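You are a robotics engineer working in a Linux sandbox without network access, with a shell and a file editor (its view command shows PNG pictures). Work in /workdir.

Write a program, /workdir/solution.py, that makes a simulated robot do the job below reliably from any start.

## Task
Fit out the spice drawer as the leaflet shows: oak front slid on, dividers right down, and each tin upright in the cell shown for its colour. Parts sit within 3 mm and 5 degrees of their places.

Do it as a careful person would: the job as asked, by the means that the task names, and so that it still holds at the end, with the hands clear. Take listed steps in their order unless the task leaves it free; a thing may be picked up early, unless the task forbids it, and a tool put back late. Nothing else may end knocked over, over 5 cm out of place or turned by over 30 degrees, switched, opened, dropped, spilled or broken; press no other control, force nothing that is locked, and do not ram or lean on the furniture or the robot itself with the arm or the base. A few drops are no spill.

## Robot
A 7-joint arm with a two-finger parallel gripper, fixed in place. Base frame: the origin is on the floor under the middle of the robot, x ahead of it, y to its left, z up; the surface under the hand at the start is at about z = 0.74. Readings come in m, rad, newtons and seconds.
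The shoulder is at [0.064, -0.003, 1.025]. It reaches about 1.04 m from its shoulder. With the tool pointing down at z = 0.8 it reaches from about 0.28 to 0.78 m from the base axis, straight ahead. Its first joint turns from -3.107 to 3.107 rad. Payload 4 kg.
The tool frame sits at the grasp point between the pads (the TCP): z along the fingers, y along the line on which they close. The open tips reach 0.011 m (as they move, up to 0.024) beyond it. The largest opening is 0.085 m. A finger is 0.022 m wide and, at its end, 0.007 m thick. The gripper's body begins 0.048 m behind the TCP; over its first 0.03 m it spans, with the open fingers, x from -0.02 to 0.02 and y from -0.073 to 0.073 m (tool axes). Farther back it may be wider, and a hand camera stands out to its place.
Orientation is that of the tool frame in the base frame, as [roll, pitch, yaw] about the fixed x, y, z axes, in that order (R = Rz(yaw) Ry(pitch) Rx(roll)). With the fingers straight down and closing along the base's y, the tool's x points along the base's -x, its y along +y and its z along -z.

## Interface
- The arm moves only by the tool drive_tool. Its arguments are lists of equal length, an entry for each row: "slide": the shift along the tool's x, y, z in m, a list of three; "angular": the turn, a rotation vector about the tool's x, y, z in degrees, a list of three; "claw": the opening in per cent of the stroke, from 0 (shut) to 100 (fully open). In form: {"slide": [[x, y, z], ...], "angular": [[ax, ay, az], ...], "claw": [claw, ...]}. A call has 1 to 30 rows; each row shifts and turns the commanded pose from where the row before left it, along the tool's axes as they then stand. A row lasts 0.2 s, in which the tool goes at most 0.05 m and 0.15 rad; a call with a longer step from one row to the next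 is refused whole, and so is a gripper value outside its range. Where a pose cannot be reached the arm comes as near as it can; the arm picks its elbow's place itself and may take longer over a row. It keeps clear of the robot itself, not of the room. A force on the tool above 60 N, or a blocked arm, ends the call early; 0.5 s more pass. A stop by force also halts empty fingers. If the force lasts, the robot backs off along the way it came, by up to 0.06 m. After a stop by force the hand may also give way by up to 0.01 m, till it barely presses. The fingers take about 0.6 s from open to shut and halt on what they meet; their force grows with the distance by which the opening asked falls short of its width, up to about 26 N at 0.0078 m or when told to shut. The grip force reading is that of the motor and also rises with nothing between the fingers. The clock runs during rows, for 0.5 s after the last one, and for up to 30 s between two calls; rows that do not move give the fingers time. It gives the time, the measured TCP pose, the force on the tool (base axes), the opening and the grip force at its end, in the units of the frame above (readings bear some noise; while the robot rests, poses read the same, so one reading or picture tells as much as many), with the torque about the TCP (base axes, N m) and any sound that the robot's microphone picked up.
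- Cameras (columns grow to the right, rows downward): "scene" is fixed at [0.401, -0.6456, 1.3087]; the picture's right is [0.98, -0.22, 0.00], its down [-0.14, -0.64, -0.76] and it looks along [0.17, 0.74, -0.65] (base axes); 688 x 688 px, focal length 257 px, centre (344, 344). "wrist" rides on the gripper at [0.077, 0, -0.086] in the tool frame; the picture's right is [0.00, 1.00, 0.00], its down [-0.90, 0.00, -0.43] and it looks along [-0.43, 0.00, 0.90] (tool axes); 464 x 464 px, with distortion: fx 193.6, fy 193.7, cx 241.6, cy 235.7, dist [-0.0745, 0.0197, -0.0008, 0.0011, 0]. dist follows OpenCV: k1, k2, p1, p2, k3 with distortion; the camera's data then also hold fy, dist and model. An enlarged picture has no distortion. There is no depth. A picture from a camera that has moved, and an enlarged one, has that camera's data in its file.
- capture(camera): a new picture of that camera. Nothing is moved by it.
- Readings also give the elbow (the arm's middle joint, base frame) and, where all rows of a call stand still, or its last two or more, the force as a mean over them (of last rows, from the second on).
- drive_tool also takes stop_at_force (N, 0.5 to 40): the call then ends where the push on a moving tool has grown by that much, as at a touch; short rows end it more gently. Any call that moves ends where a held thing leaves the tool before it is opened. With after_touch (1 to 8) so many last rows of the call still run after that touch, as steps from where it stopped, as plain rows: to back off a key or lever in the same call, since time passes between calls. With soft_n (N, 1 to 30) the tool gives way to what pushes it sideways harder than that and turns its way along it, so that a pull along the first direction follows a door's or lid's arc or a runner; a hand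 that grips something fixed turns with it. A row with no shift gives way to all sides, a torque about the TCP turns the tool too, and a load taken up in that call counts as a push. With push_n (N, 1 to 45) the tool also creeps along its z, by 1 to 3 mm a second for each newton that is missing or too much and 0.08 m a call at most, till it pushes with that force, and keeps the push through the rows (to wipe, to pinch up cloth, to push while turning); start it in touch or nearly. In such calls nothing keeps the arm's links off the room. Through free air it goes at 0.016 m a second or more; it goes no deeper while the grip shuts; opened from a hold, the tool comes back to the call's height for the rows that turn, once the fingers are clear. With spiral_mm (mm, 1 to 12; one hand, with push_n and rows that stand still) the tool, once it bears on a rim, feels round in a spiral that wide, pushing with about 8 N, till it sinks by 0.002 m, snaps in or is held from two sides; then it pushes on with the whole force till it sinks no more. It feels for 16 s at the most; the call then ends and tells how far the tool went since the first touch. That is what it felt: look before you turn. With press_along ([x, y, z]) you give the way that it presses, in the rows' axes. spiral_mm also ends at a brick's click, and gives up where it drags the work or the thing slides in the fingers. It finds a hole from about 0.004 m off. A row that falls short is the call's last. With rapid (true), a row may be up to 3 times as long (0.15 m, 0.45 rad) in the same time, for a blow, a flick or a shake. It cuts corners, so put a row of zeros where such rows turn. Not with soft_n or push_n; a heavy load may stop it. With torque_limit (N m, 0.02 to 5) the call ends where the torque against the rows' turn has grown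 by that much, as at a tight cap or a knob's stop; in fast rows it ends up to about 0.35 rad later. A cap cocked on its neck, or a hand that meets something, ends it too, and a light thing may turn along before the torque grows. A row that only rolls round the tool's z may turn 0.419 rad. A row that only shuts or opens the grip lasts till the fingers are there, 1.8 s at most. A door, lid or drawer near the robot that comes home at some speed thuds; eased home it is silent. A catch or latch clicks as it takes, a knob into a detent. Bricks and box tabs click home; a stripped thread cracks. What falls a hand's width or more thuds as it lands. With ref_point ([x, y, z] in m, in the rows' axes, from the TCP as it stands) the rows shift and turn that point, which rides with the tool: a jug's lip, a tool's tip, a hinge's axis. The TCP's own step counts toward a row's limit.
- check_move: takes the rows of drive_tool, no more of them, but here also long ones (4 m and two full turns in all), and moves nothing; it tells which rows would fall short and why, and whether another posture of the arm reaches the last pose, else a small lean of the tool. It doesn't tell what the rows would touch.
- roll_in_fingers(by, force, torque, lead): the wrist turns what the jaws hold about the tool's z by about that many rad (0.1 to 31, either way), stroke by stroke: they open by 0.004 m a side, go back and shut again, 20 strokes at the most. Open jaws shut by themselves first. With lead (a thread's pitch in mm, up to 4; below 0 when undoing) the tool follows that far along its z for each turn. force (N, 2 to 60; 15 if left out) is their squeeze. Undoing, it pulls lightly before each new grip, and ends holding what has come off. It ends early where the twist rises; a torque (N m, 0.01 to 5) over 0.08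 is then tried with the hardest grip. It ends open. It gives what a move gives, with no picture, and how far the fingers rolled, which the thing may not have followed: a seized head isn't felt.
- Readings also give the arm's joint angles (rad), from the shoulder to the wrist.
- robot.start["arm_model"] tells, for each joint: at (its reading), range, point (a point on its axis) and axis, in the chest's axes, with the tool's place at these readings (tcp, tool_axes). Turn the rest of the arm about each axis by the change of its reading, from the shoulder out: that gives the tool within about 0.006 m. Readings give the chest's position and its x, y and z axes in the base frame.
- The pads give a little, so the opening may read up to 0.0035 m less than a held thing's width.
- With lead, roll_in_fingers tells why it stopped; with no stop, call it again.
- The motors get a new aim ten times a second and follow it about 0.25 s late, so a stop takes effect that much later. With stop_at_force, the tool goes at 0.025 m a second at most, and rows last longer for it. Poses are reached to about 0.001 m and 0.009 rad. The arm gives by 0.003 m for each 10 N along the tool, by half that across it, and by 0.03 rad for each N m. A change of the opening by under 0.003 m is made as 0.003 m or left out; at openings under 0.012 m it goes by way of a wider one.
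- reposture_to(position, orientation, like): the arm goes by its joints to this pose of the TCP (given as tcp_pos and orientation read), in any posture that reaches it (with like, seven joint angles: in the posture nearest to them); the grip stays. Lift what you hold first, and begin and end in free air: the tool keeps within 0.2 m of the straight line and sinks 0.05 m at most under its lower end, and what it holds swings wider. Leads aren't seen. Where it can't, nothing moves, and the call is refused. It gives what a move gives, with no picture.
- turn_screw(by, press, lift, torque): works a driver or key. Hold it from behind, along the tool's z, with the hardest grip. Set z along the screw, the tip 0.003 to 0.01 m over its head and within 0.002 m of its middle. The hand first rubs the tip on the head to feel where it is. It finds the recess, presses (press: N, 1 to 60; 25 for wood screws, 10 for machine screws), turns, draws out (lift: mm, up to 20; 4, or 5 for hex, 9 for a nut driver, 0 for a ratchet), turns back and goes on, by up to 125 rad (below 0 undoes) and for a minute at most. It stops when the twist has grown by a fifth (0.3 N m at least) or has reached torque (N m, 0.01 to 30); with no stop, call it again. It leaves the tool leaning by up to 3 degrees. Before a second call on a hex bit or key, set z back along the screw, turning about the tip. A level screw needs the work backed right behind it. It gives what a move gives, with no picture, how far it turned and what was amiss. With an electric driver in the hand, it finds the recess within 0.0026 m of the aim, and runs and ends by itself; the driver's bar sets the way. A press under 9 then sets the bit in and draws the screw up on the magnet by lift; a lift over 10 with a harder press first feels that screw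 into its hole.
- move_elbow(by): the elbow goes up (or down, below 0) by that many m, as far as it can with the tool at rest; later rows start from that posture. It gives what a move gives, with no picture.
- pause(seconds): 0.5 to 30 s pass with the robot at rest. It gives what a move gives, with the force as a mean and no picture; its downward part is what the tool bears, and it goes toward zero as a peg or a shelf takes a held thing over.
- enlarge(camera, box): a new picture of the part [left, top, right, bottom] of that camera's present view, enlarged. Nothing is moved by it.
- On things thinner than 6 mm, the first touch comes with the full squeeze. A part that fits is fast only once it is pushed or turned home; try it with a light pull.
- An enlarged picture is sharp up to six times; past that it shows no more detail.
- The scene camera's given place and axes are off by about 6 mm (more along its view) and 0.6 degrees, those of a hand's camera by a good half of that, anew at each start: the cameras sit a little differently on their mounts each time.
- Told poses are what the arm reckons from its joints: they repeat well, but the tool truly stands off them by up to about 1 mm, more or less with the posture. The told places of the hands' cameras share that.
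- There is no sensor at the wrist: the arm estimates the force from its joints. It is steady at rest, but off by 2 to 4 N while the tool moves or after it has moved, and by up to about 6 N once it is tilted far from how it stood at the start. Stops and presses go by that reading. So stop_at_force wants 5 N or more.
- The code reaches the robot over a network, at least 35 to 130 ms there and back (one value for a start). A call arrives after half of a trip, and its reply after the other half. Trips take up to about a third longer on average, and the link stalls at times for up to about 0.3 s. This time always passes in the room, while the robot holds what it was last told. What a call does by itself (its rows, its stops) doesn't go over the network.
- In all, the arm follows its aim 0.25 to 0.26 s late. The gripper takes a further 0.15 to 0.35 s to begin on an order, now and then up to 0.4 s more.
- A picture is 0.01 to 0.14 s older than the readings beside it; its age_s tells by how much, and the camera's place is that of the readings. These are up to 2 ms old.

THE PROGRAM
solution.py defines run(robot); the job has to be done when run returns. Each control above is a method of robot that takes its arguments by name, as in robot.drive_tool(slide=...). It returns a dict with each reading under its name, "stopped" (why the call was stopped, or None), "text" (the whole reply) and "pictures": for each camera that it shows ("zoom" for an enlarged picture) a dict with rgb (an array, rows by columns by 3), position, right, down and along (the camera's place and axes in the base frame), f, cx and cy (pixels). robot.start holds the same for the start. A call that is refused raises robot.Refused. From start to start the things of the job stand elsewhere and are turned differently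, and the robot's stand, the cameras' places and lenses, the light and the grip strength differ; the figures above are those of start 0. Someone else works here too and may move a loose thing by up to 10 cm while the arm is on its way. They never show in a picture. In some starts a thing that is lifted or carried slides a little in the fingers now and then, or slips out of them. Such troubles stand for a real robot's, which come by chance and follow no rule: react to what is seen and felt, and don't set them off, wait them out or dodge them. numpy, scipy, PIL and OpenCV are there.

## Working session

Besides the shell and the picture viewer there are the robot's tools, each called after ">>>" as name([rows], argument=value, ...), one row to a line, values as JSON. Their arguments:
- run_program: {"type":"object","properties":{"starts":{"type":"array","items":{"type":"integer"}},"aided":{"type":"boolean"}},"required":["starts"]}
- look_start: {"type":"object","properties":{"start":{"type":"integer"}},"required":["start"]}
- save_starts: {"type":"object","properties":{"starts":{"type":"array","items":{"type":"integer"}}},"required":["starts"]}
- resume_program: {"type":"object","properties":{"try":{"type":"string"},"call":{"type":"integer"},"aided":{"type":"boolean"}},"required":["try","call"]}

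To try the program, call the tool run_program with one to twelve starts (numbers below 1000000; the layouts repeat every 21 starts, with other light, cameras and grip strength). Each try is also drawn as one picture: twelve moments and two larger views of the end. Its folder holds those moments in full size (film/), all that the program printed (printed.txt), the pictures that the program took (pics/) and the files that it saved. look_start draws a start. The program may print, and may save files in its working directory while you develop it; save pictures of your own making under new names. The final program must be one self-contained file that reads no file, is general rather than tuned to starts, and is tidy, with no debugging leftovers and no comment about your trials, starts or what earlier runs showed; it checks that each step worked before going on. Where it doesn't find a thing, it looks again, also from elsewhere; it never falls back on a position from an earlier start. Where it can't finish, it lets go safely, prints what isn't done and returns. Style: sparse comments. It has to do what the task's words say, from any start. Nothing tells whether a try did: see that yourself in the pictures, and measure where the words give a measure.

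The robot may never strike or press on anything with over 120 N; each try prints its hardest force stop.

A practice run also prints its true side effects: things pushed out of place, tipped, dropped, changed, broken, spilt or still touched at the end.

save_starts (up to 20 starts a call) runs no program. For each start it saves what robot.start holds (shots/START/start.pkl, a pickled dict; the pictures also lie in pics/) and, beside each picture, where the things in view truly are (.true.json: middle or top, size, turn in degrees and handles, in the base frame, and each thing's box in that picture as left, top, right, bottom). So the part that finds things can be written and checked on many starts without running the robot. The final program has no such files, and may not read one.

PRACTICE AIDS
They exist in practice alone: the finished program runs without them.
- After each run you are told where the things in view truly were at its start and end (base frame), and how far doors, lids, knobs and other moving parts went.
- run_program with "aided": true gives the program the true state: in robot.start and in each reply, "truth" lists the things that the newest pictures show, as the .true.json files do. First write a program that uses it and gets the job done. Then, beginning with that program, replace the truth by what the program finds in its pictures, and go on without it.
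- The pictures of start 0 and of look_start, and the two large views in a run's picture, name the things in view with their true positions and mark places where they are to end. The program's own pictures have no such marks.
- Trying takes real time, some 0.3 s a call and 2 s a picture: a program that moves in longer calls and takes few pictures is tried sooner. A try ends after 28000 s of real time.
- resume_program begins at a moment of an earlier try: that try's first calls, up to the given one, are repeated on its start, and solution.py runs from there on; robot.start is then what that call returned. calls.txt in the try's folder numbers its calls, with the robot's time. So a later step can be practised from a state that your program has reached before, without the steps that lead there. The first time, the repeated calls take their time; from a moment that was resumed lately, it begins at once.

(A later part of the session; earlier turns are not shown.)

```bash
cd /workdir && cat src/d_fit.py src/dev.py
```

```text
class Shape:
    """Points along a part's edges, each with its direction and the normals of the faces that show it."""

    def __init__(self, size, lines, spacing):
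        rows = []
        for a, b, *faces in lines:
            a, b = np.array(a, float), np.array(b, float)
            count = max(2, int(np.linalg.norm(b - a) / spacing))
            for s in (np.arange(count) + 0.75) / (count + 0.5):
                rows.append([a + s * (b - a), unit(b - a), faces[0], faces[-1]])
        rows = np.array(rows)
        self.size, self.points, self.along, self.faces = size, rows[:, 0], rows[:, 1], rows[:, 2:]

    def corners(self, margin=0.0):
        return box_corners(self.size * [-0.5, -0.5, -1] - margin, self.size * [0.5, 0.5, 0] + margin)

    def hull(self):
        return self.corners()

    def outline(self):
        top = (np.abs(self.points[:, 2]) < 1e-6) & (np.abs(self.along[:, 2]) < 1e-6)
        return self.points[top], self.along[top]

    def seen(self, viewer):
        return (np.einsum('ij,ikj->ik', unit(viewer - self.points), self.faces) > 0.08).any(1)

    def edges(self, viewer):
        seen = self.seen(viewer)
        return self.points[seen], self.along[seen]


class OpenBox(Shape):
    def seen(self, viewer):
        rays = viewer - self.points
        at_rim = self.points[:, :2] - rays[:, :2] * self.points[:, 2:] / rays[:, 2:]
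        room = self.size[:2] / 2 - WALL + 1e-4
        inside = (np.abs(self.points[:, :2]) < room).all(1)
        return super().seen(viewer) & (~inside | (np.abs(at_rim) < room).all(1))


class Cylinder(Shape):
    """A tin with rounded rims, of which so much shows below its top."""

    def __init__(self, showing, rounding=0.0006):
        angles = np.arange(40) * 2 * np.pi / 40
        self.out = np.stack([np.cos(angles), np.sin(angles), 0 * angles], 1)
        self.size, self.showing = TIN, showing
        self.points, self.along = self.out * TIN[0] / 2, np.cross(Z, self.out)
        self.rims = [self.out * (TIN[0] / 2 - rounding) - depth * Z for depth in (rounding, TIN[2] - rounding)]

    def hull(self):
        return np.vstack([self.points, self.points - TIN[2] * Z])

    def edges(self, viewer):
        radius, distance = TIN[0] / 2, np.linalg.norm(viewer[:2])
        facing = self.out @ viewer > radius
        top = facing | (viewer[2] > 0)
        foot = (facing | (viewer[2] < -TIN[2])) & (self.showing >= TIN[2])
        points, along = [self.rims[0][top], self.rims[1][foot]], [self.along[top], self.along[foot]]
        if distance > 1.5 * radius:
            depths = np.arange(0.004, self.showing - 0.003, 0.005)
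            for angle in np.arctan2(viewer[1], viewer[0]) + np.array([1, -1]) * np.arccos(radius / distance):
                points.append(radius * np.array([np.cos(angle), np.sin(angle), 0]) - np.outer(depths, Z))
                along.append(np.tile(Z, (len(depths), 1)))
        return np.vstack(points), np.vstack(along)


def mirrored(lines, axes):
    for axis in axes:
        lines = lines + [[np.array(v, float) * (1 - 2 * axis) for v in line] for line in lines]
    return lines


def drawer_shape():
    """Its x points to the end with the dovetail rails."""
    (a, b), h, g, deep = DRAWER[:2] / 2, DRAWER[2], 0.0034, 0.004
    c, d = a - WALL, b - WALL
    lines = [[(0, b, 0), (a, b, 0), Z], [(a, 0, 0), (a, b, 0), Z], [(c, g, 0), (c, d, 0), Z],
             [(c, g, 0), (c + deep, g, 0), Z], [(c, g, -0.001), (c, g, -0.045), -X],
             [(a, b, 0), (a, b, -h), X, Y], [(0, d, 0), (GROOVES[2] - g, d, 0), Z]]
    for x in GROOVES[2:]:
        lines += [[(x + g, d, 0), (min(x + PITCH - g, c), d, 0), Z], [(x - g, d + deep, 0), (x + g, d + deep, 0), Z]]
        for side in (x - g, x + g):
            lines += [[(side, d, 0), (side, d + deep, 0), Z], [(side, d, -0.001), (side, d, -0.045), -Y]]
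    return OpenBox(DRAWER, mirrored(lines, (X, Y)), 0.004)


def rails_shape():
    x, lines = DRAWER[0] / 2 + 0.007, []
    for y in (0.0322, 0.0478):
        lines.append([(x, y, -0.007), (x, y, -DRAWER[2]), X])
    lines += [[(x, 0.033, -DRAWER[2]), (x, 0.047, -DRAWER[2]), X], [(x - 0.001, 0.034, -0.004), (x - 0.001, 0.046, -0.004), Z]]
    return Shape(DRAWER, mirrored(lines, (Y,)), 0.003)


def rack_shape():
    a, b = RACK[:2] / 2
    return Shape(RACK, mirrored([[(0, b, 0), (a, b, 0), Z], [(a, 0, 0), (a, b, 0), Z]], (X, Y)), 0.004)


def front_marks():
    """The dovetail grooves are in the front's +y face, the finger pull in the other."""
    b, h, (pull, _, deep) = FRONT[1] / 2, FRONT[2], PULL
    lines = [[(0.034, b, -0.036), (0.046, b, -0.036), Y]] + [[(x, b, -0.036), (x, b, -h), Y] for x in (0.034, 0.046)]
    return mirrored(lines + [[(pull / 2, -b, 0), (pull / 2, -b, -deep), -Y], [(0, -b, -deep), (pull / 2, -b, -deep), -Y]], (X,))


def front_shape():
    (a, b), h, pull, back = FRONT[:2] / 2, FRONT[2], PULL[0] / 2, PULL[1] - FRONT[1] / 2
    lines = [[(0, b, 0), (a, b, 0), Z, Y], [(a, b, 0), (a, -b, 0), Z, X], [(pull, -b, 0), (a, -b, 0), Z, -Y],
             [(pull, -b, 0), (pull, back, 0), Z], [(0, back, 0), (pull, back, 0), Z, -Y],
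             [(a, b, 0), (a, b, -h), X, Y], [(a, -b, 0), (a, -b, -h), X, -Y],
             [(0, b, -h), (a, b, -h), Y, -Z], [(0, -b, -h), (a, -b, -h), -Y, -Z], [(a, b, -h), (a, -b, -h), X, -Z]]
    return Shape(FRONT, mirrored(lines, (X,)) + front_marks(), 0.003)


def divider_marks(slots):
    """The long divider's slots are open at the top, a short one's single slot at the bottom."""
    b, h, g = LONG[1] / 2, LONG[2], 0.0034
    lines = [[(x + s * g, b, -0.004 if x else 0.004 - h), (x + s * g, b, -h / 2), Y] for x in slots for s in (-1, 1) if x + s * g > 0]
    return mirrored(lines, (X, Y))


def divider_shape(size, slots, showing):
    """A divider of which so much shows below its top."""
    (a, b), h, mouth = size[:2] / 2, size[2], 0.005
    ends = [0] + [x + s * mouth for x in slots for s in (-1, 1) if x] + [a]
    lines = [[(x0, b, 0), (x1, b, 0), Z, Y] for x0, x1 in zip(ends[::2], ends[1::2])]
    lines += [[(x, 0, 0), (x, b, 0), Z] for x in ends[1:]]
    if showing:
        lines += [[(a, b, 0), (a, b, -showing), X, Y]]
    if showing >= h:
        lines += [[(0, b, -h), (a, b, -h), Y, -Z], [(a, 0, -h), (a, b, -h), X, -Z]]
    return Shape(size, mirrored(lines, (X, Y)) + divider_marks([x for x in slots if showing >= (h / 2 if x else h)]), 0.003)


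def edge_field(image):
    """Per pixel, a bounded edge strength with twice the direction of the edge's normal as its phase."""
    gx, gy = cv2.Sobel(image, -1, 1, 0, scale=1 / 8), cv2.Sobel(image, -1, 0, 1, scale=1 / 8)
    tensor = np.dstack([(gx * gx - gy * gy).sum(2), 2 * (gx * gy).sum(2)])
    power = np.linalg.norm(tensor, axis=2, keepdims=True)
    return tensor / (power + 1e-6) * power / (power + 6 * np.sqrt(power) + 12)


def plane_field(shots, area, height, cell):
    """The shots' mean edge field on a level plane, with the plane's points."""
    xs, ys = np.arange(area[0], area[1], cell), np.arange(area[2], area[3], cell)
    grid = np.dstack([*np.meshgrid(xs, ys), np.full((len(ys), len(xs)), height)])
    total, weights = 0, 0
    for shot in shots:
        uv = shot.pixels(grid)
        rays = shot.pose[:3, 3] - grid
        shows = cv2.erode(shot.shows(uv).astype(np.uint8), np.ones((3, 3), np.uint8))
        weight = (shows * unit(rays)[..., 2] ** 3).astype(np.float32)[..., None]
        blur = cell * shot.f / rays[0, 0, 2] / 2.5
        tone = cv2.GaussianBlur(shot.tone, (0, 0), blur) if blur > 0.6 else shot.tone
        total, weights = total + edge_field(shot.sample(tone, uv)) * weight, weights + weight
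    return cv2.GaussianBlur(total / (weights + 0.25), (0, 0), 0.6), grid


def balance(along):
    """Weights for edge points that keep the long edges from outvoting the short ones."""
    group = np.abs(along).argmax(1)
    weights = np.bincount(group)[group] ** -0.6
    return weights / weights.sum()


def search(shots, shape, area, height, yaws, count, cell=0.002, apart=0.02):
    """The level poses at which the shape's top outline matches best."""
    points, along = shape.outline()
    half = int(np.linalg.norm(points[:, :2], axis=1).max() / cell) + 2
    pad = half * cell
    field, grid = plane_field(shots, np.add(area, [-pad, pad, -pad, pad]), height, cell)
    spectrum = fft2(field[..., 0] + 1j * field[..., 1], [next_fast_len(n) for n in grid.shape[:2]])
    grid = grid[half:-half, half:-half]
    best, best_yaw = np.full(grid.shape[:2], -1, np.float32), np.zeros(grid.shape[:2])
    for yaw in yaws:
        cols, rows = (apply(frame(turn=yaw * Z), points)[:, :2] / cell + half).T
        phase = -np.exp(2j * (np.arctan2(along[:, 1], along[:, 0]) + yaw)) * balance(along)
        kernel = np.zeros(spectrum.shape, np.complex64)
        for dr, dc in itertools.product((0, 1), repeat=2):
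            share = np.abs(1 - dr - rows % 1) * np.abs(1 - dc - cols % 1)
            np.add.at(kernel, (rows.astype(int) + dr, cols.astype(int) + dc), phase * share)
        score = ifft2(spectrum * fft2(kernel).conj()).real[:len(best), :best.shape[1]]
        best_yaw[score > best] = yaw
        best = np.maximum(best, score).astype(np.float32)
    poses = []
    for _ in range(count):
        row, col = np.unravel_index(best.argmax(), best.shape)
        if best[row, col] <= 0:
            break
        poses.append(frame(grid[row, col], best_yaw[row, col] * Z))
        cv2.circle(best, (int(col), int(row)), int(apart / cell), -1, -1)
    return poses


def sift(shots, shape, turns, shifts, count, blur=0.0025):
    """Tries each of the poses in turns at each of the shifts; gives the best shift of the best few."""
    scores = np.zeros((len(turns), len(shifts)))
    for shot in shots:
        middle = turns[0][:3, 3] + shifts.mean(0)
        if not shot.shows(shot.pixels(middle + box_corners((-0.04, -0.04, 0), (0.04, 0.04, 0)))).any():
            continue
        field = edge_field(shot.tone) * shot.free[..., None]
        field = cv2.GaussianBlur(field, (0, 0), blur * shot.f / np.linalg.norm(middle - shot.pose[:3, 3]))
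        moves = (shifts @ shot.pose[:3, :3]).astype(np.float32).T[:, :, None]
        for score, pose in zip(scores, turns):
            seen = inv(shot.pose) @ pose
            points, along = shape.edges(inv(seen)[:3, 3])
            chosen = np.searchsorted(np.cumsum(balance(along)), np.arange(0.5, 48) / 48)
            q, along = apply(seen, points[chosen]), along[chosen] @ seen[:3, :3].T
            way = along[:, :2] - q[:, :2] / q[:, 2:] * along[:, 2:]
            phase = -(way @ [1, 1j]) ** 2 / ((way ** 2).sum(1) + 0.1) / len(q)
            x, y, z = moves + q.T.astype(np.float32)[:, None]
            zoom = np.float32(shot.f) / np.maximum(z, 0.004)
            values = cv2.remap(field, x * zoom + np.float32(shot.centre[0]), y * zoom + np.float32(shot.centre[1]), cv2.INTER_LINEAR)
            score += values.reshape(len(shifts), -1) @ np.c_[phase.real, phase.imag].ravel().astype(np.float32)
    return [frame(shifts[scores[k].argmax()]) @ turns[k] for k in np.argsort(-scores.max(1))[:count]]


def project_edges(shot, shape, pose):
    """The edge points that the shot shows: place and direction on the part; pixel, normal and pixels per metre."""
    points, along = shape.edges(apply(inv(pose), shot.pose[:3, 3]))
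    uv = shot.pixels(apply(pose, points))
    step = shot.pixels(apply(pose, points + 1e-4 * along)) - uv
    scale = shot.f / np.maximum(apply(inv(shot.pose) @ pose, points)[:, 2], 0.004)
    keep = shot.shows(uv) & (np.linalg.norm(step, axis=1) > 0.2e-4 * scale)
    return points[keep], along[keep], uv[keep], unit(step[keep])[:, ::-1] * [1, -1], scale[keep]


def without(shot, things):
    """A copy of the shot with the edges of these things masked out."""
    masked = copy.copy(shot)
    masked.free = shot.free.copy()
    for thing in things:
        _, _, uv, _, scale = project_edges(shot, thing.shape, thing.pose)
        for centre, radius in zip(np.round(uv).astype(int).tolist(), np.ceil(0.002 * scale).astype(int).tolist()):
            cv2.circle(masked.free, centre, radius, 0, -1)
    return masked


def nearest_edges(shot, uv, normals, reach):
    """For each point, how far along its normal the picture's edge lies, and how much to trust that."""
    steps = np.arange(-np.ceil(reach) - 1.5, np.ceil(reach) + 1.6, 0.5)
    line = uv[:, None] + steps[:, None] * normals[:, None]
    sideways = normals[:, None, ::-1] * [1, -1]
    strips = np.array([shot.sample(shot.smooth, line + k * sideways) for k in (-2, 0, 2)])
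    profile = strips.mean(0)
    slope = np.linalg.norm(profile[:, 2:] - profile[:, :-2], axis=2)
    across = np.linalg.norm(strips[2] - strips[0], axis=2)[:, 2:-2] / 4
    left, middle, right = slope[:, :-2], slope[:, 1:-1], slope[:, 2:]
    strength = np.clip(middle - 2 * across - 1.5, 0, None) * (middle >= left) * (middle >= right)
    trust = strength / (strength + 4)
    k = (np.sqrt(strength) * np.exp(-(steps[2:-2] / reach) ** 2)).argmax(1)
    left, middle, right, trust = (a[np.arange(len(uv)), k] for a in (left, middle, right, trust))
    return steps[2:-2][k] + np.clip(0.25 * (left - right) / np.minimum(left - 2 * middle + right, -1e-6), -0.5, 0.5), trust


def fit(shots, shape, pose, slack, reaches=(0.004, 0.002, 0.001, 0.001), calibrate=None):
    """Pulls the pose onto the pictures' edges; slack is its leeway along and about its own axes.

    Given the pose as each shot alone shows it (calibrate), the camera's offset is solved for too.
    """
    eye, start = shots[0].eye, pose
    alone, calibrate = calibrate, calibrate is not None
    prior = np.r_[slack, np.array([0.003] * 3 + [0.006] * 3) if calibrate else np.zeros(6)].clip(1e-7) ** -2
    for reach in reaches:
        found = []
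        for shot, guess in zip(shots, alone or [pose] * len(shots)):
            points, _, uv, normals, scale = project_edges(shot, shape, guess)
            if len(points) >= 6:
                pixels = np.clip(reach * np.median(scale), 1.5, 30)
                shift, trust = nearest_edges(shot, uv, normals, pixels)
                found.append((shot, points, uv + shift[:, None] * normals, normals, trust, max(pixels / 3, 0.5)))
        widths, alone = (30, 10, 4, 2, 1) if alone else (1, 1, 1), None
        for width in widths:
            hessian = np.diag(prior)
            moved = inv(start) @ pose
            gradient = prior * np.r_[moved[:3, 3], rotvec(moved), eye.offset[:3, 3], rotvec(eye.offset)] * np.repeat([1, calibrate], 6)
            for shot, points, targets, normals, trust, spread in found:
                seen = inv(shot.pose) @ pose
                q = apply(seen, points)
                miss = ((shot.pixels(apply(pose, points)) - targets) * normals).sum(1)
                pull = np.c_[normals, -(normals * q[:, :2]).sum(1) / q[:, 2]] * shot.f / q[:, 2:]
                own = pull @ seen[:3, :3]
                jacobian = np.c_[own, np.cross(points, own), -pull, -np.cross(q, pull)]
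                weight = trust / (1 + (miss / spread / width) ** 2) ** 2 / (3 * spread) ** 2
                hessian += jacobian.T @ (jacobian * weight[:, None])
                gradient += jacobian.T @ (weight * miss)
            change = -np.linalg.solve(hessian, gradient)
            pose = pose @ frame(change[:3], change[3:6])
            if calibrate:
                eye.offset = eye.offset @ frame(change[6:9], change[9:])
    return pose


def as_each_shows(shots, shape, pose):
    """The pose shifted a little to suit each shot, since views from far apart never quite agree."""
    return [fit([shot], shape, pose, (0.002, 0.002, 0.002, 0, 0, 0), (0.002, 0.001)) for shot in shots]


def support(shots, shape, poses):
    """How well the pictures bear out the shape's edges at one pose, or one for each, from 0 to 1."""
    total, count = np.zeros(3), np.zeros(3)
    for shot, pose in zip(shots, np.broadcast_to(poses, (len(shots), 4, 4))):
        points, along, uv, normals, scale = project_edges(shot, shape, pose)
        if len(points) >= 6:
            near = max(0.8, 0.0005 * np.median(scale))
            shift, trust = nearest_edges(shot, uv, normals, 2 * near)
            group = np.abs(along).argmax(1)
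            total += np.bincount(group, trust * np.exp(-0.5 * (shift / near) ** 2), 3)
            count += np.bincount(group, minlength=3)
    say = np.sqrt(count)
    return float(np.exp(say @ np.log(total / (count + 3) + 0.03) / say.sum())) if count.any() else 0.0


def best_fit(shots, shape, poses, slack, **options):
    """The best supported of these poses once fitted, and its support."""
    fits = [fit(shots, shape, pose, slack, **options) for pose in poses]
    return max(((pose, support(shots, shape, pose)) for pose in fits), key=lambda f: f[1], default=(None, 0.0))




import pickle, sys  # DEV
np.set_printoptions(precision=4, suppress=True, linewidth=220)  # DEV
_REC = {'n': 0, 'tag': ''}  # DEV
def log(*a):  # DEV
    import os  # DEV
    with open('log.txt', 'a') as f: print(*[np.round(x, 4 if np.abs(x).max() < 1.3 and np.abs(x).max() > 0.5 and len(x) == 3 and x[2] > 0.7 else 3) if isinstance(x, np.ndarray) and x.size else x for x in a], file=f)  # DEV
def tag(t):  # DEV
    _REC['tag'] = t; log('==', t)  # DEV
def record(reply, eye):  # DEV
    pic = reply['pictures']['zoom']; _REC.setdefault('truths', []).append(reply.get('truth') or [])  # DEV
    _REC['n'] += 1  # DEV
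    d = {k: v for k, v in pic.items() if k != 'rgb'}  # DEV
    d.update(held=_REC.get('held'), truth=reply.get('truth'), t=reply.get('t'), n=_REC['n'], tag=_REC['tag'], width=eye.arm.width, mount=eye.mount, offset=eye.offset.copy(), tool=eye.arm.pose.copy())  # DEV
    with open('shots.pkl', 'ab') as f: pickle.dump(d, f)  # DEV
    log('   shot', _REC['n'], _REC['tag'])  # DEV
def near_truth(reply, pose):  # DEV
    T = [t for t in reply.get('truth') or [] if 'box' not in t['name'] and np.linalg.norm(np.array(t['centre']) - pose[:3, 3]) < 0.055]  # DEV
    if not T: return ''  # DEV
    t = min(T, key=lambda t: np.linalg.norm(np.array(t['centre']) - apply(pose, [0.01, 0, 0.02])))  # DEV
    return '<%s %s h%d t%s>' % (t['name'][:5], np.round(apply(inv(pose), t['centre']) * 1e3, 1), round((t['foot_top_z'][1] - t['foot_top_z'][0]) * 1e3), t['tilt'])  # DEV
```

```bash
cd /workdir && cat src/e_parts.py
```

```text
ON_TABLE = (0.01, 0.01, 0.0005, 0, 0, 0.1)
ANY_WAY = (0.01, 0.01, 0.01, 0.3, 0.3, 0.1)
DRAWER_SHAPE, RAILS_SHAPE, RACK_SHAPE = drawer_shape(), rails_shape(), rack_shape()

# Shapes as they show when stored, in full and when seated; the edges that tell which way round a board is;
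# the top's height in store; the turns to search; the support in far views that needs no closer look.
Kind = namedtuple('Kind', 'name stored whole seated marks height yaws sure')


def divider_kind(name, size, slots, turn, sure):
    shapes = [divider_shape(size, slots, showing) for showing in (0.028, size[2], 0)]
    marks = Shape(size, divider_marks(slots), 0.002)
    return Kind(name, *shapes, marks, TABLE + RACK_FLOOR + size[2], np.arange(0, 180, turn) * DEG, sure)


FRONT_KIND = Kind('oak front', *[front_shape()] * 3, Shape(FRONT, front_marks(), 0.002),
                  TABLE + FRONT[2], np.arange(0, 360, 3) * DEG, 0.4)
LONG_KIND = divider_kind('long divider', LONG, GROOVES[2:], 1, 0.47)
SHORT_KIND = divider_kind('short divider', SHORT, [0], 2, 0.58)
TIN_KIND = Kind('tin', Cylinder(TIN[2]), Cylinder(TIN[2]), Cylinder(0.03), None, TABLE + TIN[2], [0.0], 0.4)
KINDS = TIN_KIND, FRONT_KIND, LONG_KIND, SHORT_KIND

# The leaflet's two rows, each from the rear to the front; a tin's colour in shade, daylight and sun.
TINTS = {
    'cinnamon': ((72, 47, 32), (150, 99, 63), (200, 155, 115)),
    'paprika': ((98, 43, 34), (178, 77, 60), (240, 165, 148)),
    'turmeric': ((150, 118, 41), (216, 186, 68), (242, 230, 150)),
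    'thyme': ((52, 68, 40), (101, 130, 80), (176, 205, 150)),
    'cloves': ((38, 36, 31), (72, 65, 55), (130, 122, 108)),

    'ginger': ((122, 68, 34), (204, 128, 60), (248, 190, 130)),
    'poppy seed': ((46, 54, 72), (82, 101, 136), (147, 178, 222)),
    'mace': ((122, 74, 67), (200, 137, 137), (244, 190, 195)),
    'nutmeg': ((145, 130, 110), (210, 203, 188), (238, 233, 224)),
    'juniper': ((82, 57, 78), (142, 102, 148), (226, 178, 220)),
}

# A part's place in the drawer, the height above it at which it enters, and the turns that fit as well.
Step = namedtuple('Step', 'name kind place entry turns tint')


def leaflet_steps():
    floor = FLOOR - DRAWER[2]
    front = frame(((DRAWER[0] + FRONT[1]) / 2 + 0.0011, 0, FRONT[2] - DRAWER[2] + 0.001), np.pi / 2 * Z)
    steps = [Step('oak front', FRONT_KIND, front, 0.055, [0], None),
             Step('long divider', LONG_KIND, frame((0, 0, floor + LONG[2])), -floor, [0, 180], None)]
    for k, x in enumerate(GROOVES):
        place = frame((x, 0, floor + SHORT[2]), np.pi / 2 * Z)
        steps.append(Step(f'short divider {k + 1}', SHORT_KIND, place, -floor, [0, 180], None))
    for k, spice in enumerate(TINTS):
        place = frame(((k % 5 - 2) * PITCH, (0.5 - k // 5) * PITCH, floor + TIN[2]))
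        steps.append(Step(f'{spice} tin', TIN_KIND, place, TIN[2], [45, 135, -45, -135], k))
    return steps


def tint_votes(shot, pose):
    """For a tin's lid and wall, how badly each tint explains the pixels; the pixels' weight comes last."""
    knots = np.array([[np.multiply(tint[0], 0.6), *tint, (255, 255, 255)] for tint in TINTS.values()])
    share = np.linspace(0, 1, 8, endpoint=False)[:, None]
    ramps = (knots[:, :-1, None] * (1 - share) + knots[:, 1:, None] * share).reshape(len(TINTS), -1, 3)
    usual = np.repeat([0.1, 0.5, 0.3, 0.1], 8) / 8
    viewer, out, radius = apply(inv(pose), shot.pose[:3, 3]), TIN_KIND.whole.out, TIN[0] / 2
    facing = out[out @ viewer - radius > 0.2 * np.linalg.norm(viewer)]
    votes = np.zeros((2, len(TINTS) + 1))
    for row, rings in zip(votes, ([out[:len(out) * int(unit(viewer)[2] > 0.2)] * r for r in (0.014, 0.019)],
                                  [facing * radius - depth * Z for depth in (0.008, 0.014, 0.02, 0.026)])):
        uv = shot.pixels(apply(pose, np.vstack(rings)))
        uv = uv[shot.shows(uv)]
        if len(uv):
            colours = shot.sample(shot.rgb, uv[None])[0]
            apart = ((np.log(colours + 25)[:, None, None] - np.log(ramps + 25)) ** 2).sum(-1)
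            likely = (1 + apart / 0.0075) ** -3 @ usual
            weight = np.clip((255 - colours.min(1)) / 80, 0.02, 1)
            row[:] = *-weight @ np.log(likely / (likely.sum(1, keepdims=True) + 1e-3) + 0.02), weight.sum()
    return votes


def lettering(shots, pose):
    """How clearly a line of thin strokes crosses the end of a tin that the pose takes for its lid; faintly, if that is hidden."""
    span = np.linspace(-0.02, 0.02, 81)
    disc = np.dstack([*np.meshgrid(span, span), np.zeros((81, 81))])
    kernel, marks = cv2.getStructuringElement(cv2.MORPH_ELLIPSE, (7, 7)), []
    for shot in shots:
        uv = shot.pixels(apply(pose, disc))
        if unit(apply(inv(pose), shot.pose[:3, 3]))[2] > 0.35 and shot.shows(uv[15:-15, 15:-15]).all():
            lid = np.log(shot.sample(shot.smooth, uv) + 15).mean(2)
            strokes = cv2.morphologyEx(lid, cv2.MORPH_CLOSE, kernel) - cv2.morphologyEx(lid, cv2.MORPH_OPEN, kernel)
            bars = [cv2.warpAffine(strokes, cv2.getRotationMatrix2D((40, 40), angle, 1), (81, 81))[37:44, 12:69].mean(0)
                    for angle in range(0, 180, 6)]
            lows = np.percentile(bars, 25, axis=1)
            marks.append(lows.max() - np.median(lows))
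    return max(marks, default=0.012)


def seam(shots, pose):
    """How clearly a dark line runs round a tin below the end that the pose takes for its lid."""
    out, depths, dips = TIN_KIND.whole.out, np.arange(0.013, 0.022, 0.00025), [0.0]
    for shot in shots:
        facing = out[out @ unit(apply(inv(pose), shot.pose[:3, 3])) > 0.28]
        uv = shot.pixels(apply(pose, facing[:, None] * TIN[0] / 2 - np.outer(depths, Z)))
        uv = uv[shot.shows(uv).all(1)]
        if len(uv) > 5:
            wall = np.log(shot.sample(shot.smooth, uv) + 15).mean(2)
            dips.append(np.median(np.minimum(wall[:, :-12], wall[:, 12:]) - wall[:, 6:-6], axis=0).max())
    return max(dips)


def resting(shape, position, turn):
    """A part turned that way, with its middle over the position and its lowest point at that height."""
    pose = frame(turn=turn[:3, :3]) @ frame(shape.size[2] / 2 * Z)
    return frame(position - apply(pose, shape.hull())[:, 2].min() * Z) @ pose


def attitudes(kind):
    """The ways in which a part may lie or lean, but for turning it over."""
    if kind is TIN_KIND:
        angles = [(yaw, lean, 0) for lean in np.arange(0, 91, 15) * DEG
                  for yaw in np.linspace(0, 2 * np.pi, int(24 * np.sin(lean)) + 1, endpoint=False)]
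    else:
        step = 0.016 / kind.whole.size[0]
        angles = lattice(np.arange(0, np.pi, step), (0, step, -step), np.arange(-75, 91, 15) * DEG)
    return list(Rotation.from_euler('ZYX', angles).as_matrix())


class Part:
    def __init__(self, kind, pose, shape=None):
        self.kind, self.pose, self.shape = kind, pose, shape or kind.stored
        self.size, self.votes = self.shape.size, np.zeros((2, len(TINTS) + 1))

    def corners(self, margin=0.0):
        return apply(self.pose, self.shape.corners(margin))

    def hull(self):
        return apply(self.pose, self.shape.hull())

    def middle(self):
        return apply(self.pose, -self.size[2] / 2 * Z)

    def tipped(self):
        return tilt(self.pose) > 3 * DEG

    def flipped(self, axis):
        return turned_about(self.pose, self.middle(), np.pi * self.pose[:3, :3] @ axis)

    def distance(self, points):
        q = np.abs(apply(inv(self.pose), points) + self.size[2] / 2 * Z)
        if self.kind is TIN_KIND:
            q = np.stack([np.hypot(q[..., 0], q[..., 1]), q[..., 2]], -1) - self.size[1:] / 2
        else:
            q = q - self.size / 2
        return np.linalg.norm(q.clip(0), axis=-1) + q.max(-1).clip(None, 0)

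    def body(self):
        """Points all through the part."""
        axes = [np.linspace(-half, half, int(half / 0.005) + 2) for half in self.size / 2]
        points = apply(self.pose, lattice(*axes) - self.size[2] / 2 * Z)
        return points[self.distance(points) < 1e-4]

    def learn_tint(self, shots):
        self.votes += sum(tint_votes(shot, self.pose) for shot in shots)

    def tint_costs(self):
        return (self.votes[:, :-1] / (self.votes[:, -1:] + 10)).sum(0)


class Scene:
    """Looks about and keeps track of the drawer, the loose parts and the steps that are done.

    part is the one in the hand and held its pose in the tool frame; lost are parts as they were last known.
    """

    def __init__(self, robot):
        self.robot, self.arm = robot, Arm(robot)
        self.eye = Eye(robot, self.arm)
        self.todo, self.done = leaflet_steps(), []
        self.drawer = self.rack = self.part = self.held = None
        self.loose, self.lost, self.examined = [], [], []

    def seat(self, step):
        return Part(step.kind, self.drawer.pose @ step.place, step.kind.seated)

    def things(self):
        things = self.loose + [self.drawer, self.rack] + [self.seat(step) for step in self.done]
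        return [thing for thing in things if thing and thing is not self.part]

    def clearance(self, points, skip=None):
        """How far the points stay from the table, the leaflet at its back and the things; and from which thing.

        The heights of table and rack are well known, so they need less of a margin.
        """
        room = [(min(points[:, 2].min() - TABLE + 0.008, (0.85 + 0.5 * (points[:, 2] - TABLE) - points[:, 0]).min()), None)]
        room += [(thing.distance(points + 0.008 * Z * (thing is self.rack)).min(), thing) for thing in self.things()
                 if thing is not skip and thing.distance(points[:1])[0] < 0.35]
        return min(room, key=lambda r: r[0])

    def high(self, tool):
        """The same tool pose, at the height for passing over everything."""
        top = max([TABLE + FLOOR + TIN[2]] + [part.hull()[:, 2].max() for part in self.loose if part is not self.part])
        lowest = apply(tool, hand_points(0.0))[:, 2].min()
        if self.part:
            lowest = min(lowest, apply(tool @ self.held, self.part.shape.hull())[:, 2].min())
        return raised(tool, max(top + 0.017 - lowest, 0))

    def way_to(self, tool):
        here = self.high(self.arm.aim)
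        return [here] * int(here[2, 3] - self.arm.aim[2, 3] > 0.002) + [self.high(p) for p in self.arm.path(here, self.high(tool), 0.038)]

    def view_from(self, camera, yaw, lean=0.0):
        pose = tool_down((0, 0, 0), yaw, lean)
        return frame(camera - apply(pose, self.eye.mount[:3, 3])) @ pose

    def survey(self, shift=0.0):
        arm, shots = self.arm, []
        ys = np.array([-0.5, -0.2, 0.1, 0.4]) + shift
        ys = ys[::-1] if arm.pose[1, 3] > 0 else ys
        arm.go(self.high(arm.aim), width=0.085, wait=1)
        for x, y in [(0.47, y) for y in ys] + [(0.66 - abs(shift), y * 0.9) for y in ys[::-1]]:
            pose = self.view_from(np.array([x, y, TABLE + 0.44]), 0.0, 12 * DEG)
            (arm.go if shots else arm.unwind)(pose)
            tag('survey')  # DEV
            shots.append(self.eye.look(apply(arm.pose @ self.eye.mount, [[-0.75, -1.15, 1], [0.75, 0.3, 1]])))
        return shots

    def look_round(self, part, margin=0.03):
        """Close pictures of a part from three sides; of a tipped tin, two of them show its ends."""
        azimuth, shots = self.arm.azimuth(part.pose), []
        sides, top = np.array([-110, 0, 110]) * DEG, max(part.hull()[:, 2].max(), TABLE + 0.05)
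        out = 0.17 if abs(part.pose[2, 0]) > 0.5 else 0.1
        if part.kind is TIN_KIND and part.tipped():
            end = wrap(np.arctan2(*part.pose[1::-1, 2]) - azimuth + np.pi / 2, np.pi) - np.pi / 2
            sides, out = np.clip(end + np.array([0, 90, 180]) * DEG, -160 * DEG, 160 * DEG), 0.17
        above = np.r_[part.middle()[:2], top + 0.18]
        for yaw in azimuth + sides:
            views = [self.view_from(above + r * np.array([np.cos(yaw), np.sin(yaw), 0]), yaw) for r in (out, 0.1, 0.05)]
            view = next((v for v in views if np.hypot(*v[:2, 3]) > 0.3 and self.arm.spare_reach(v) > -0.03), views[1])
            self.arm.go(*self.way_to(view), width=0.085)
            tag('round ' + part.kind.name)  # DEV
            shots.append(self.eye.look(part.corners(margin)))
        return shots

    def hide_seated(self, shots):
        for shot, step in itertools.product(shots, self.done):
            if step.kind is TIN_KIND or step.kind is FRONT_KIND:
                shot.hide(self.seat(step).hull())
        return shots

    def find_drawer(self, shots):
        """Finds the drawer; the first time, its close views also calibrate the camera."""
        height, known = TABLE + DRAWER[2], self.drawer
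        area = around(known.pose, 0.13) if known else AREA
        poses = search(shots, DRAWER_SHAPE, area, height, np.arange(0, 180, 2) * DEG, 4, cell=0.003)
        pose, score = best_fit(shots, DRAWER_SHAPE, poses + ([known.pose] if known else []), ON_TABLE)
        log('drawer far', pose[:3, 3], round(score, 2))  # DEV
        if known and gap(pose, known.pose) < 0.003 and abs(wrap(heading(pose) - heading(known.pose), np.pi)) < DEG:
            return
        if score < 0.15:
            raise Trouble('the drawer is not to be seen')
        pose = pose @ frame(turn=np.pi * Z * (pose[0, 1] < 0))
        close, alone = [], []
        for x, y, z, yaw in ((-0.07, 0.03, 0.2, 90), (-0.15, 0, 0.17, 180), (0.07, 0.03, 0.2, 90), (0.19, 0, 0.17, 0)):
            self.arm.go(self.view_from(apply(pose, [x, y, z]), heading(pose) + yaw * DEG))
            tag('drawer')  # DEV
            in_view = box_corners((max(x - 0.17, -0.17), -0.075, 0), (min(x + 0.17, 0.17), 0.075, 0))
            close.append(self.eye.look(apply(pose, in_view)))
        for shot in close:
            yaws = heading(pose) + np.array([-1, 0, 1]) * DEG
            guesses = search([shot], DRAWER_SHAPE, around(pose, 0.025), height, yaws, 4, cell=0.0015, apart=0.005)
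            alone.append(best_fit([shot], DRAWER_SHAPE, guesses + [pose], (0.01, 0.01, 0.005, 0.01, 0.01, 0.03))[0])
        alone += [fit([shot], DRAWER_SHAPE, pose, ON_TABLE) for shot in shots]
        pose = fit(close + shots, DRAWER_SHAPE, raised(pose, height - pose[2, 3]), (0.01, 0.01, 0, 0, 0, 0.05),
                   (0.001, 0.002, 0.001, 0.001), None if self.done else alone)
        log('drawer', pose[:3, 3], heading(pose) / DEG, [round(support([s], DRAWER_SHAPE, pose), 2) for s in close], 'cal', self.eye.offset[:3, 3] * 1e3, rotvec(self.eye.offset) / DEG)  # DEV
        if support(close, DRAWER_SHAPE, pose) < (0.2 if self.done else 0.4):
            raise Trouble('the drawer is not to be made out')
        ends = [pose, pose @ frame(turn=np.pi * Z)]
        rank = (lambda end: end[:3, 0] @ known.pose[:3, 0]) if self.done else (lambda end: support(close, RAILS_SHAPE, end))
        self.drawer = Part(None, max(ends, key=rank), DRAWER_SHAPE)

    def missing(self, kind):
        return sum(step.kind is kind for step in self.todo) - sum(part.kind is kind for part in self.loose)

    def is_free(self, part):
        """Whether the part's middle lies clear of all that is known already."""
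        middle = apply(part.pose, np.outer([-0.25, 0, 0.25], X) * part.size - 0.004 * Z)
        return all(thing.distance(middle).min() > 0.002 for thing in self.things())

    def find(self, shots, kind, area):
        """Adds the missing parts of a kind that stand as they are stored."""
        poses = search(shots, kind.stored, area, kind.height, kind.yaws, self.missing(kind) + 8)
        stances = [frame()]
        if self.rack and kind.whole.size[1] < 0.01:
            # A divider that has dropped may lean in its slot, or stand on the rack beside it.
            stances += [frame(turn=8 * DEG * X), frame(turn=-8 * DEG * X), frame((RACK[2] - RACK_FLOOR) * Z)]

        def standing(shots, pose):
            pose, score = best_fit(shots, kind.stored, [raised(pose, kind.height - pose[2, 3]) @ s for s in stances], ON_TABLE)
            return frame(pose[:3, 3], heading(pose) * Z), score

        fits = [standing(shots, pose) for pose in poses]
        parts, scores = [Part(kind, pose) for pose, _ in fits], [score for _, score in fits]
        log('find', kind.name, np.round(scores, 2))  # DEV
        spare = 3
        for k in np.argsort(np.arange(len(parts)) * 0.02 - scores):
            part, score, seen = parts[k], scores[k], shots
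            if self.missing(kind) and spare and score > kind.sure / 2.5 and self.is_free(part):
                if score < kind.sure:
                    close = self.look_round(part)
                    pose, score = standing(close, part.pose)
                    score = max(score, support(close, kind.stored, as_each_shows(close, kind.stored, pose)))
                    part.pose, seen = pose, shots + close
                    log('closer', kind.name, part.pose[:3, 3], round(scores[k], 2), round(score, 2))  # DEV
                if score < 0.7 * kind.sure:
                    spare -= 1
                    continue
                if kind is TIN_KIND:
                    part.learn_tint(seen)
                self.loose.append(part)

    def squared(self, shots, part):
        """The part's pose and support if it is taken to rest squarely on the table or on the rack."""
        shape, up = part.kind.whole, part.pose[2, :3]
        own = np.round(up / np.abs(up).max() / 1.99)
        turn = frame(turn=np.cross(part.pose[:3, :3] @ own, Z)) @ part.pose
        turn = frame(turn=np.cross(turn[:3, :3] @ own, Z)) @ turn
        poses = [resting(shape, np.r_[part.middle()[:2], TABLE + level], turn) for level in (0, RACK_FLOOR, RACK[2])]
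        poses = [pose for pose in poses if np.abs(apply(pose, shape.hull()) - part.hull()).max() < 0.01]
        return best_fit(shots, shape, poses, np.r_[0.01 * (own == 0), 0.1 * (own != 0)])

    def part_near(self, shots, former, reach):
        """The part of that kind that shows best near the former one, whichever way it lies or leans, and its support."""
        kind, shape, span = former.kind, former.kind.whole, np.arange(-reach, reach + 0.001, 0.005)
        things = [thing for thing in self.things() if thing is not former]
        shots, spot = [without(shot, things) for shot in shots], np.r_[former.middle()[:2], TABLE]
        shifts = lattice(span, span, (0.002, 0.016, 0.055, 0.093))
        shifts = shifts[np.min([thing.distance(spot + shifts) for thing in things], axis=0) < np.where(shifts[:, 2] < 0.02, np.inf, 0.04)]
        turns = [resting(shape, spot, turn) for turn in attitudes(kind) + [former.pose]]
        poses = [fit(shots, shape, pose, ANY_WAY, (0.008, 0.004, 0.002, 0.001)) for pose in sift(shots, shape, turns, shifts, 16)]
        part = Part(kind, max(poses + [fit(shots, shape, former.pose, ANY_WAY)], key=lambda pose: support(shots, shape, pose)), shape)
        if kind is TIN_KIND:
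            part.pose = max((part.pose, part.flipped(Y)),
                            key=lambda end: lettering(shots, end) + seam(shots, end) + 0.004 * end[:3, 2] @ former.pose[:3, 2])
        else:
            part.pose = max((part.flipped(axis) for axis in (0 * X, X, Y, Z)), key=lambda pose: support(shots, kind.marks, pose))
        part.pose, score = best_fit(shots, shape, [part.pose], ANY_WAY, reaches=(0.002, 0.001))
        pose, square = self.squared(shots, part)
        log('near', kind.name, part.middle(), round(heading(part.pose) / DEG), round(tilt(part.pose) / DEG), 'support %.2f square %.2f' % (score, square), kind.marks and round(support(shots, kind.marks, part.pose), 2))  # DEV
        flat = square > 0.75 * score
        part.pose = pose if flat else part.pose
        poses = as_each_shows(shots, shape, part.pose)
        score = support(shots, shape, poses)
        if kind is TIN_KIND:
            score = score * (1 if flat else 0.8) + min(lettering(shots, part.pose) + seam(shots, part.pose), 0.1)
        else:
            score = min(score, 2 * support(shots, kind.marks, poses))
        log('  final %.2f' % score)  # DEV
        return part, score * all(thing.distance(part.middle()) > shape.size[1] / 4 for thing in things if thing.kind)

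    def examine(self, part):
        """Looks closely at a part that is not as it was stored, to see how it lies; False if it isn't there."""
        shots = self.look_round(part, 0.04)
        found, score = self.part_near(shots, part, 0.04)
        if score > 0.3:
            part.pose, part.shape = found.pose, found.shape
            if part.kind is TIN_KIND:
                part.learn_tint(shots)
        return score > 0.3

    def find_fallen(self, shots):
        """Adds missing parts that have fallen, searching where parts were lost, and for tins all over the table."""
        for former in self.lost:
            if self.missing(former.kind) and self.is_free(former):
                part, score = self.part_near(shots, former, 0.1)
                if score < 0.3:
                    part, score = self.part_near(self.look_round(former, 0.08), former, 0.1)
                if score > 0.25 and self.examine(part):
                    self.loose.append(part)
        if self.missing(TIN_KIND):
            spots = lattice(np.arange(0.35, 0.85, 0.15), np.arange(-0.525, 0.55, 0.15), [TIN_KIND.height])
            found = sorted((self.part_near(shots, Part(TIN_KIND, frame(spot)), 0.08) for spot in spots), key=lambda f: -f[1])
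            for part, score in found[:6]:
                if self.missing(TIN_KIND) and score > 0.15 and self.is_free(part) and self.examine(part):
                    self.loose.append(part)

    def find_rack(self):
        """The long divider is stored in the rack's last row, the short ones in the other two."""
        long, shorts = ([part.pose for part in self.loose if part.kind is kind] for kind in (LONG_KIND, SHORT_KIND))
        if long and shorts and not self.rack:
            side = np.sign(apply(inv(long[0]), shorts[0][:3, 3])[1])
            self.rack = Part(None, long[0] @ frame((0, side * 0.038, TABLE + RACK[2] - long[0][2, 3])), RACK_SHAPE)

    def take_stock(self):
        """Finds the drawer and all that is still to go in, looking again from elsewhere for what is missing."""
        self.lost += [part for part in self.loose if part not in self.lost]
        self.loose, shots = [], []
        for shift in (0.0, -0.12):
            shots += self.survey(shift)
            self.find_drawer(shots)
            for kind in filter(self.missing, KINDS):
                near = self.rack or next((part for part in self.loose if part.kind is LONG_KIND), None)
                self.find(shots, kind, around(near.pose, 0.25) if near and kind is SHORT_KIND else AREA)
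            self.find_rack()
            self.find_fallen(shots)
            if not any(map(self.missing, KINDS)):
                break
        self.lost = [part for part in self.lost if self.missing(part.kind) and self.is_free(part)]
        for p in self.loose: log('  part', p.kind.name, p.pose[:3, 3], round(heading(p.pose) / DEG, 1), round(tilt(p.pose) / DEG), list(TINTS)[p.tint_costs().argmin()] if p.kind is TIN_KIND else '')  # DEV

    def notice(self, shot, pose):
        """Checks that no tin stands near the pose that wasn't there before."""
        shape = TIN_KIND.stored
        for guess in search([shot], shape, around(pose, 0.12), TIN_KIND.height, [0.0], 4):
            tin = Part(TIN_KIND, fit([shot], shape, guess, ON_TABLE))
            if (support([shot], shape, tin.pose) > 0.33 and self.is_free(tin)
                    and all(gap(tin.pose, other) > 0.01 for other in self.examined)):
                self.examined.append(tin.pose)
                log('noticed', tin.pose[:3, 3], support([shot], shape, tin.pose))  # DEV
                raise Trouble('a tin has been moved')

    def choose_tin(self, step, parts):
        """The tin that the step needs, by the best match of all their colours."""
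        tints, looked = [other.tint for other in self.todo if other.kind is TIN_KIND], []
        column = tints.index(step.tint)
        while True:
            # Spare rows stand for tins that were not found.
            costs = np.array([part.tint_costs()[tints] for part in parts] + [[5.0] * len(tints)] * self.missing(TIN_KIND))
            rows, columns = linear_sum_assignment(costs)
            best, total = rows[columns == column][0], costs[rows, columns].sum()
            costs[best, column] = 1e3
            rows, columns = linear_sum_assignment(costs)
            doubtful = [k for k in (best, rows[columns == column][0]) if k < len(parts) and k not in looked]
            log('choose', step.name, 'margin', round(costs[rows, columns].sum() - total, 1))  # DEV
            if costs[rows, columns].sum() - total > 3.5 or not doubtful:
                return parts[best] if best < len(parts) else None
            looked.append(doubtful[0])
            parts[doubtful[0]].learn_tint(self.look_round(parts[doubtful[0]], 0.0))
```

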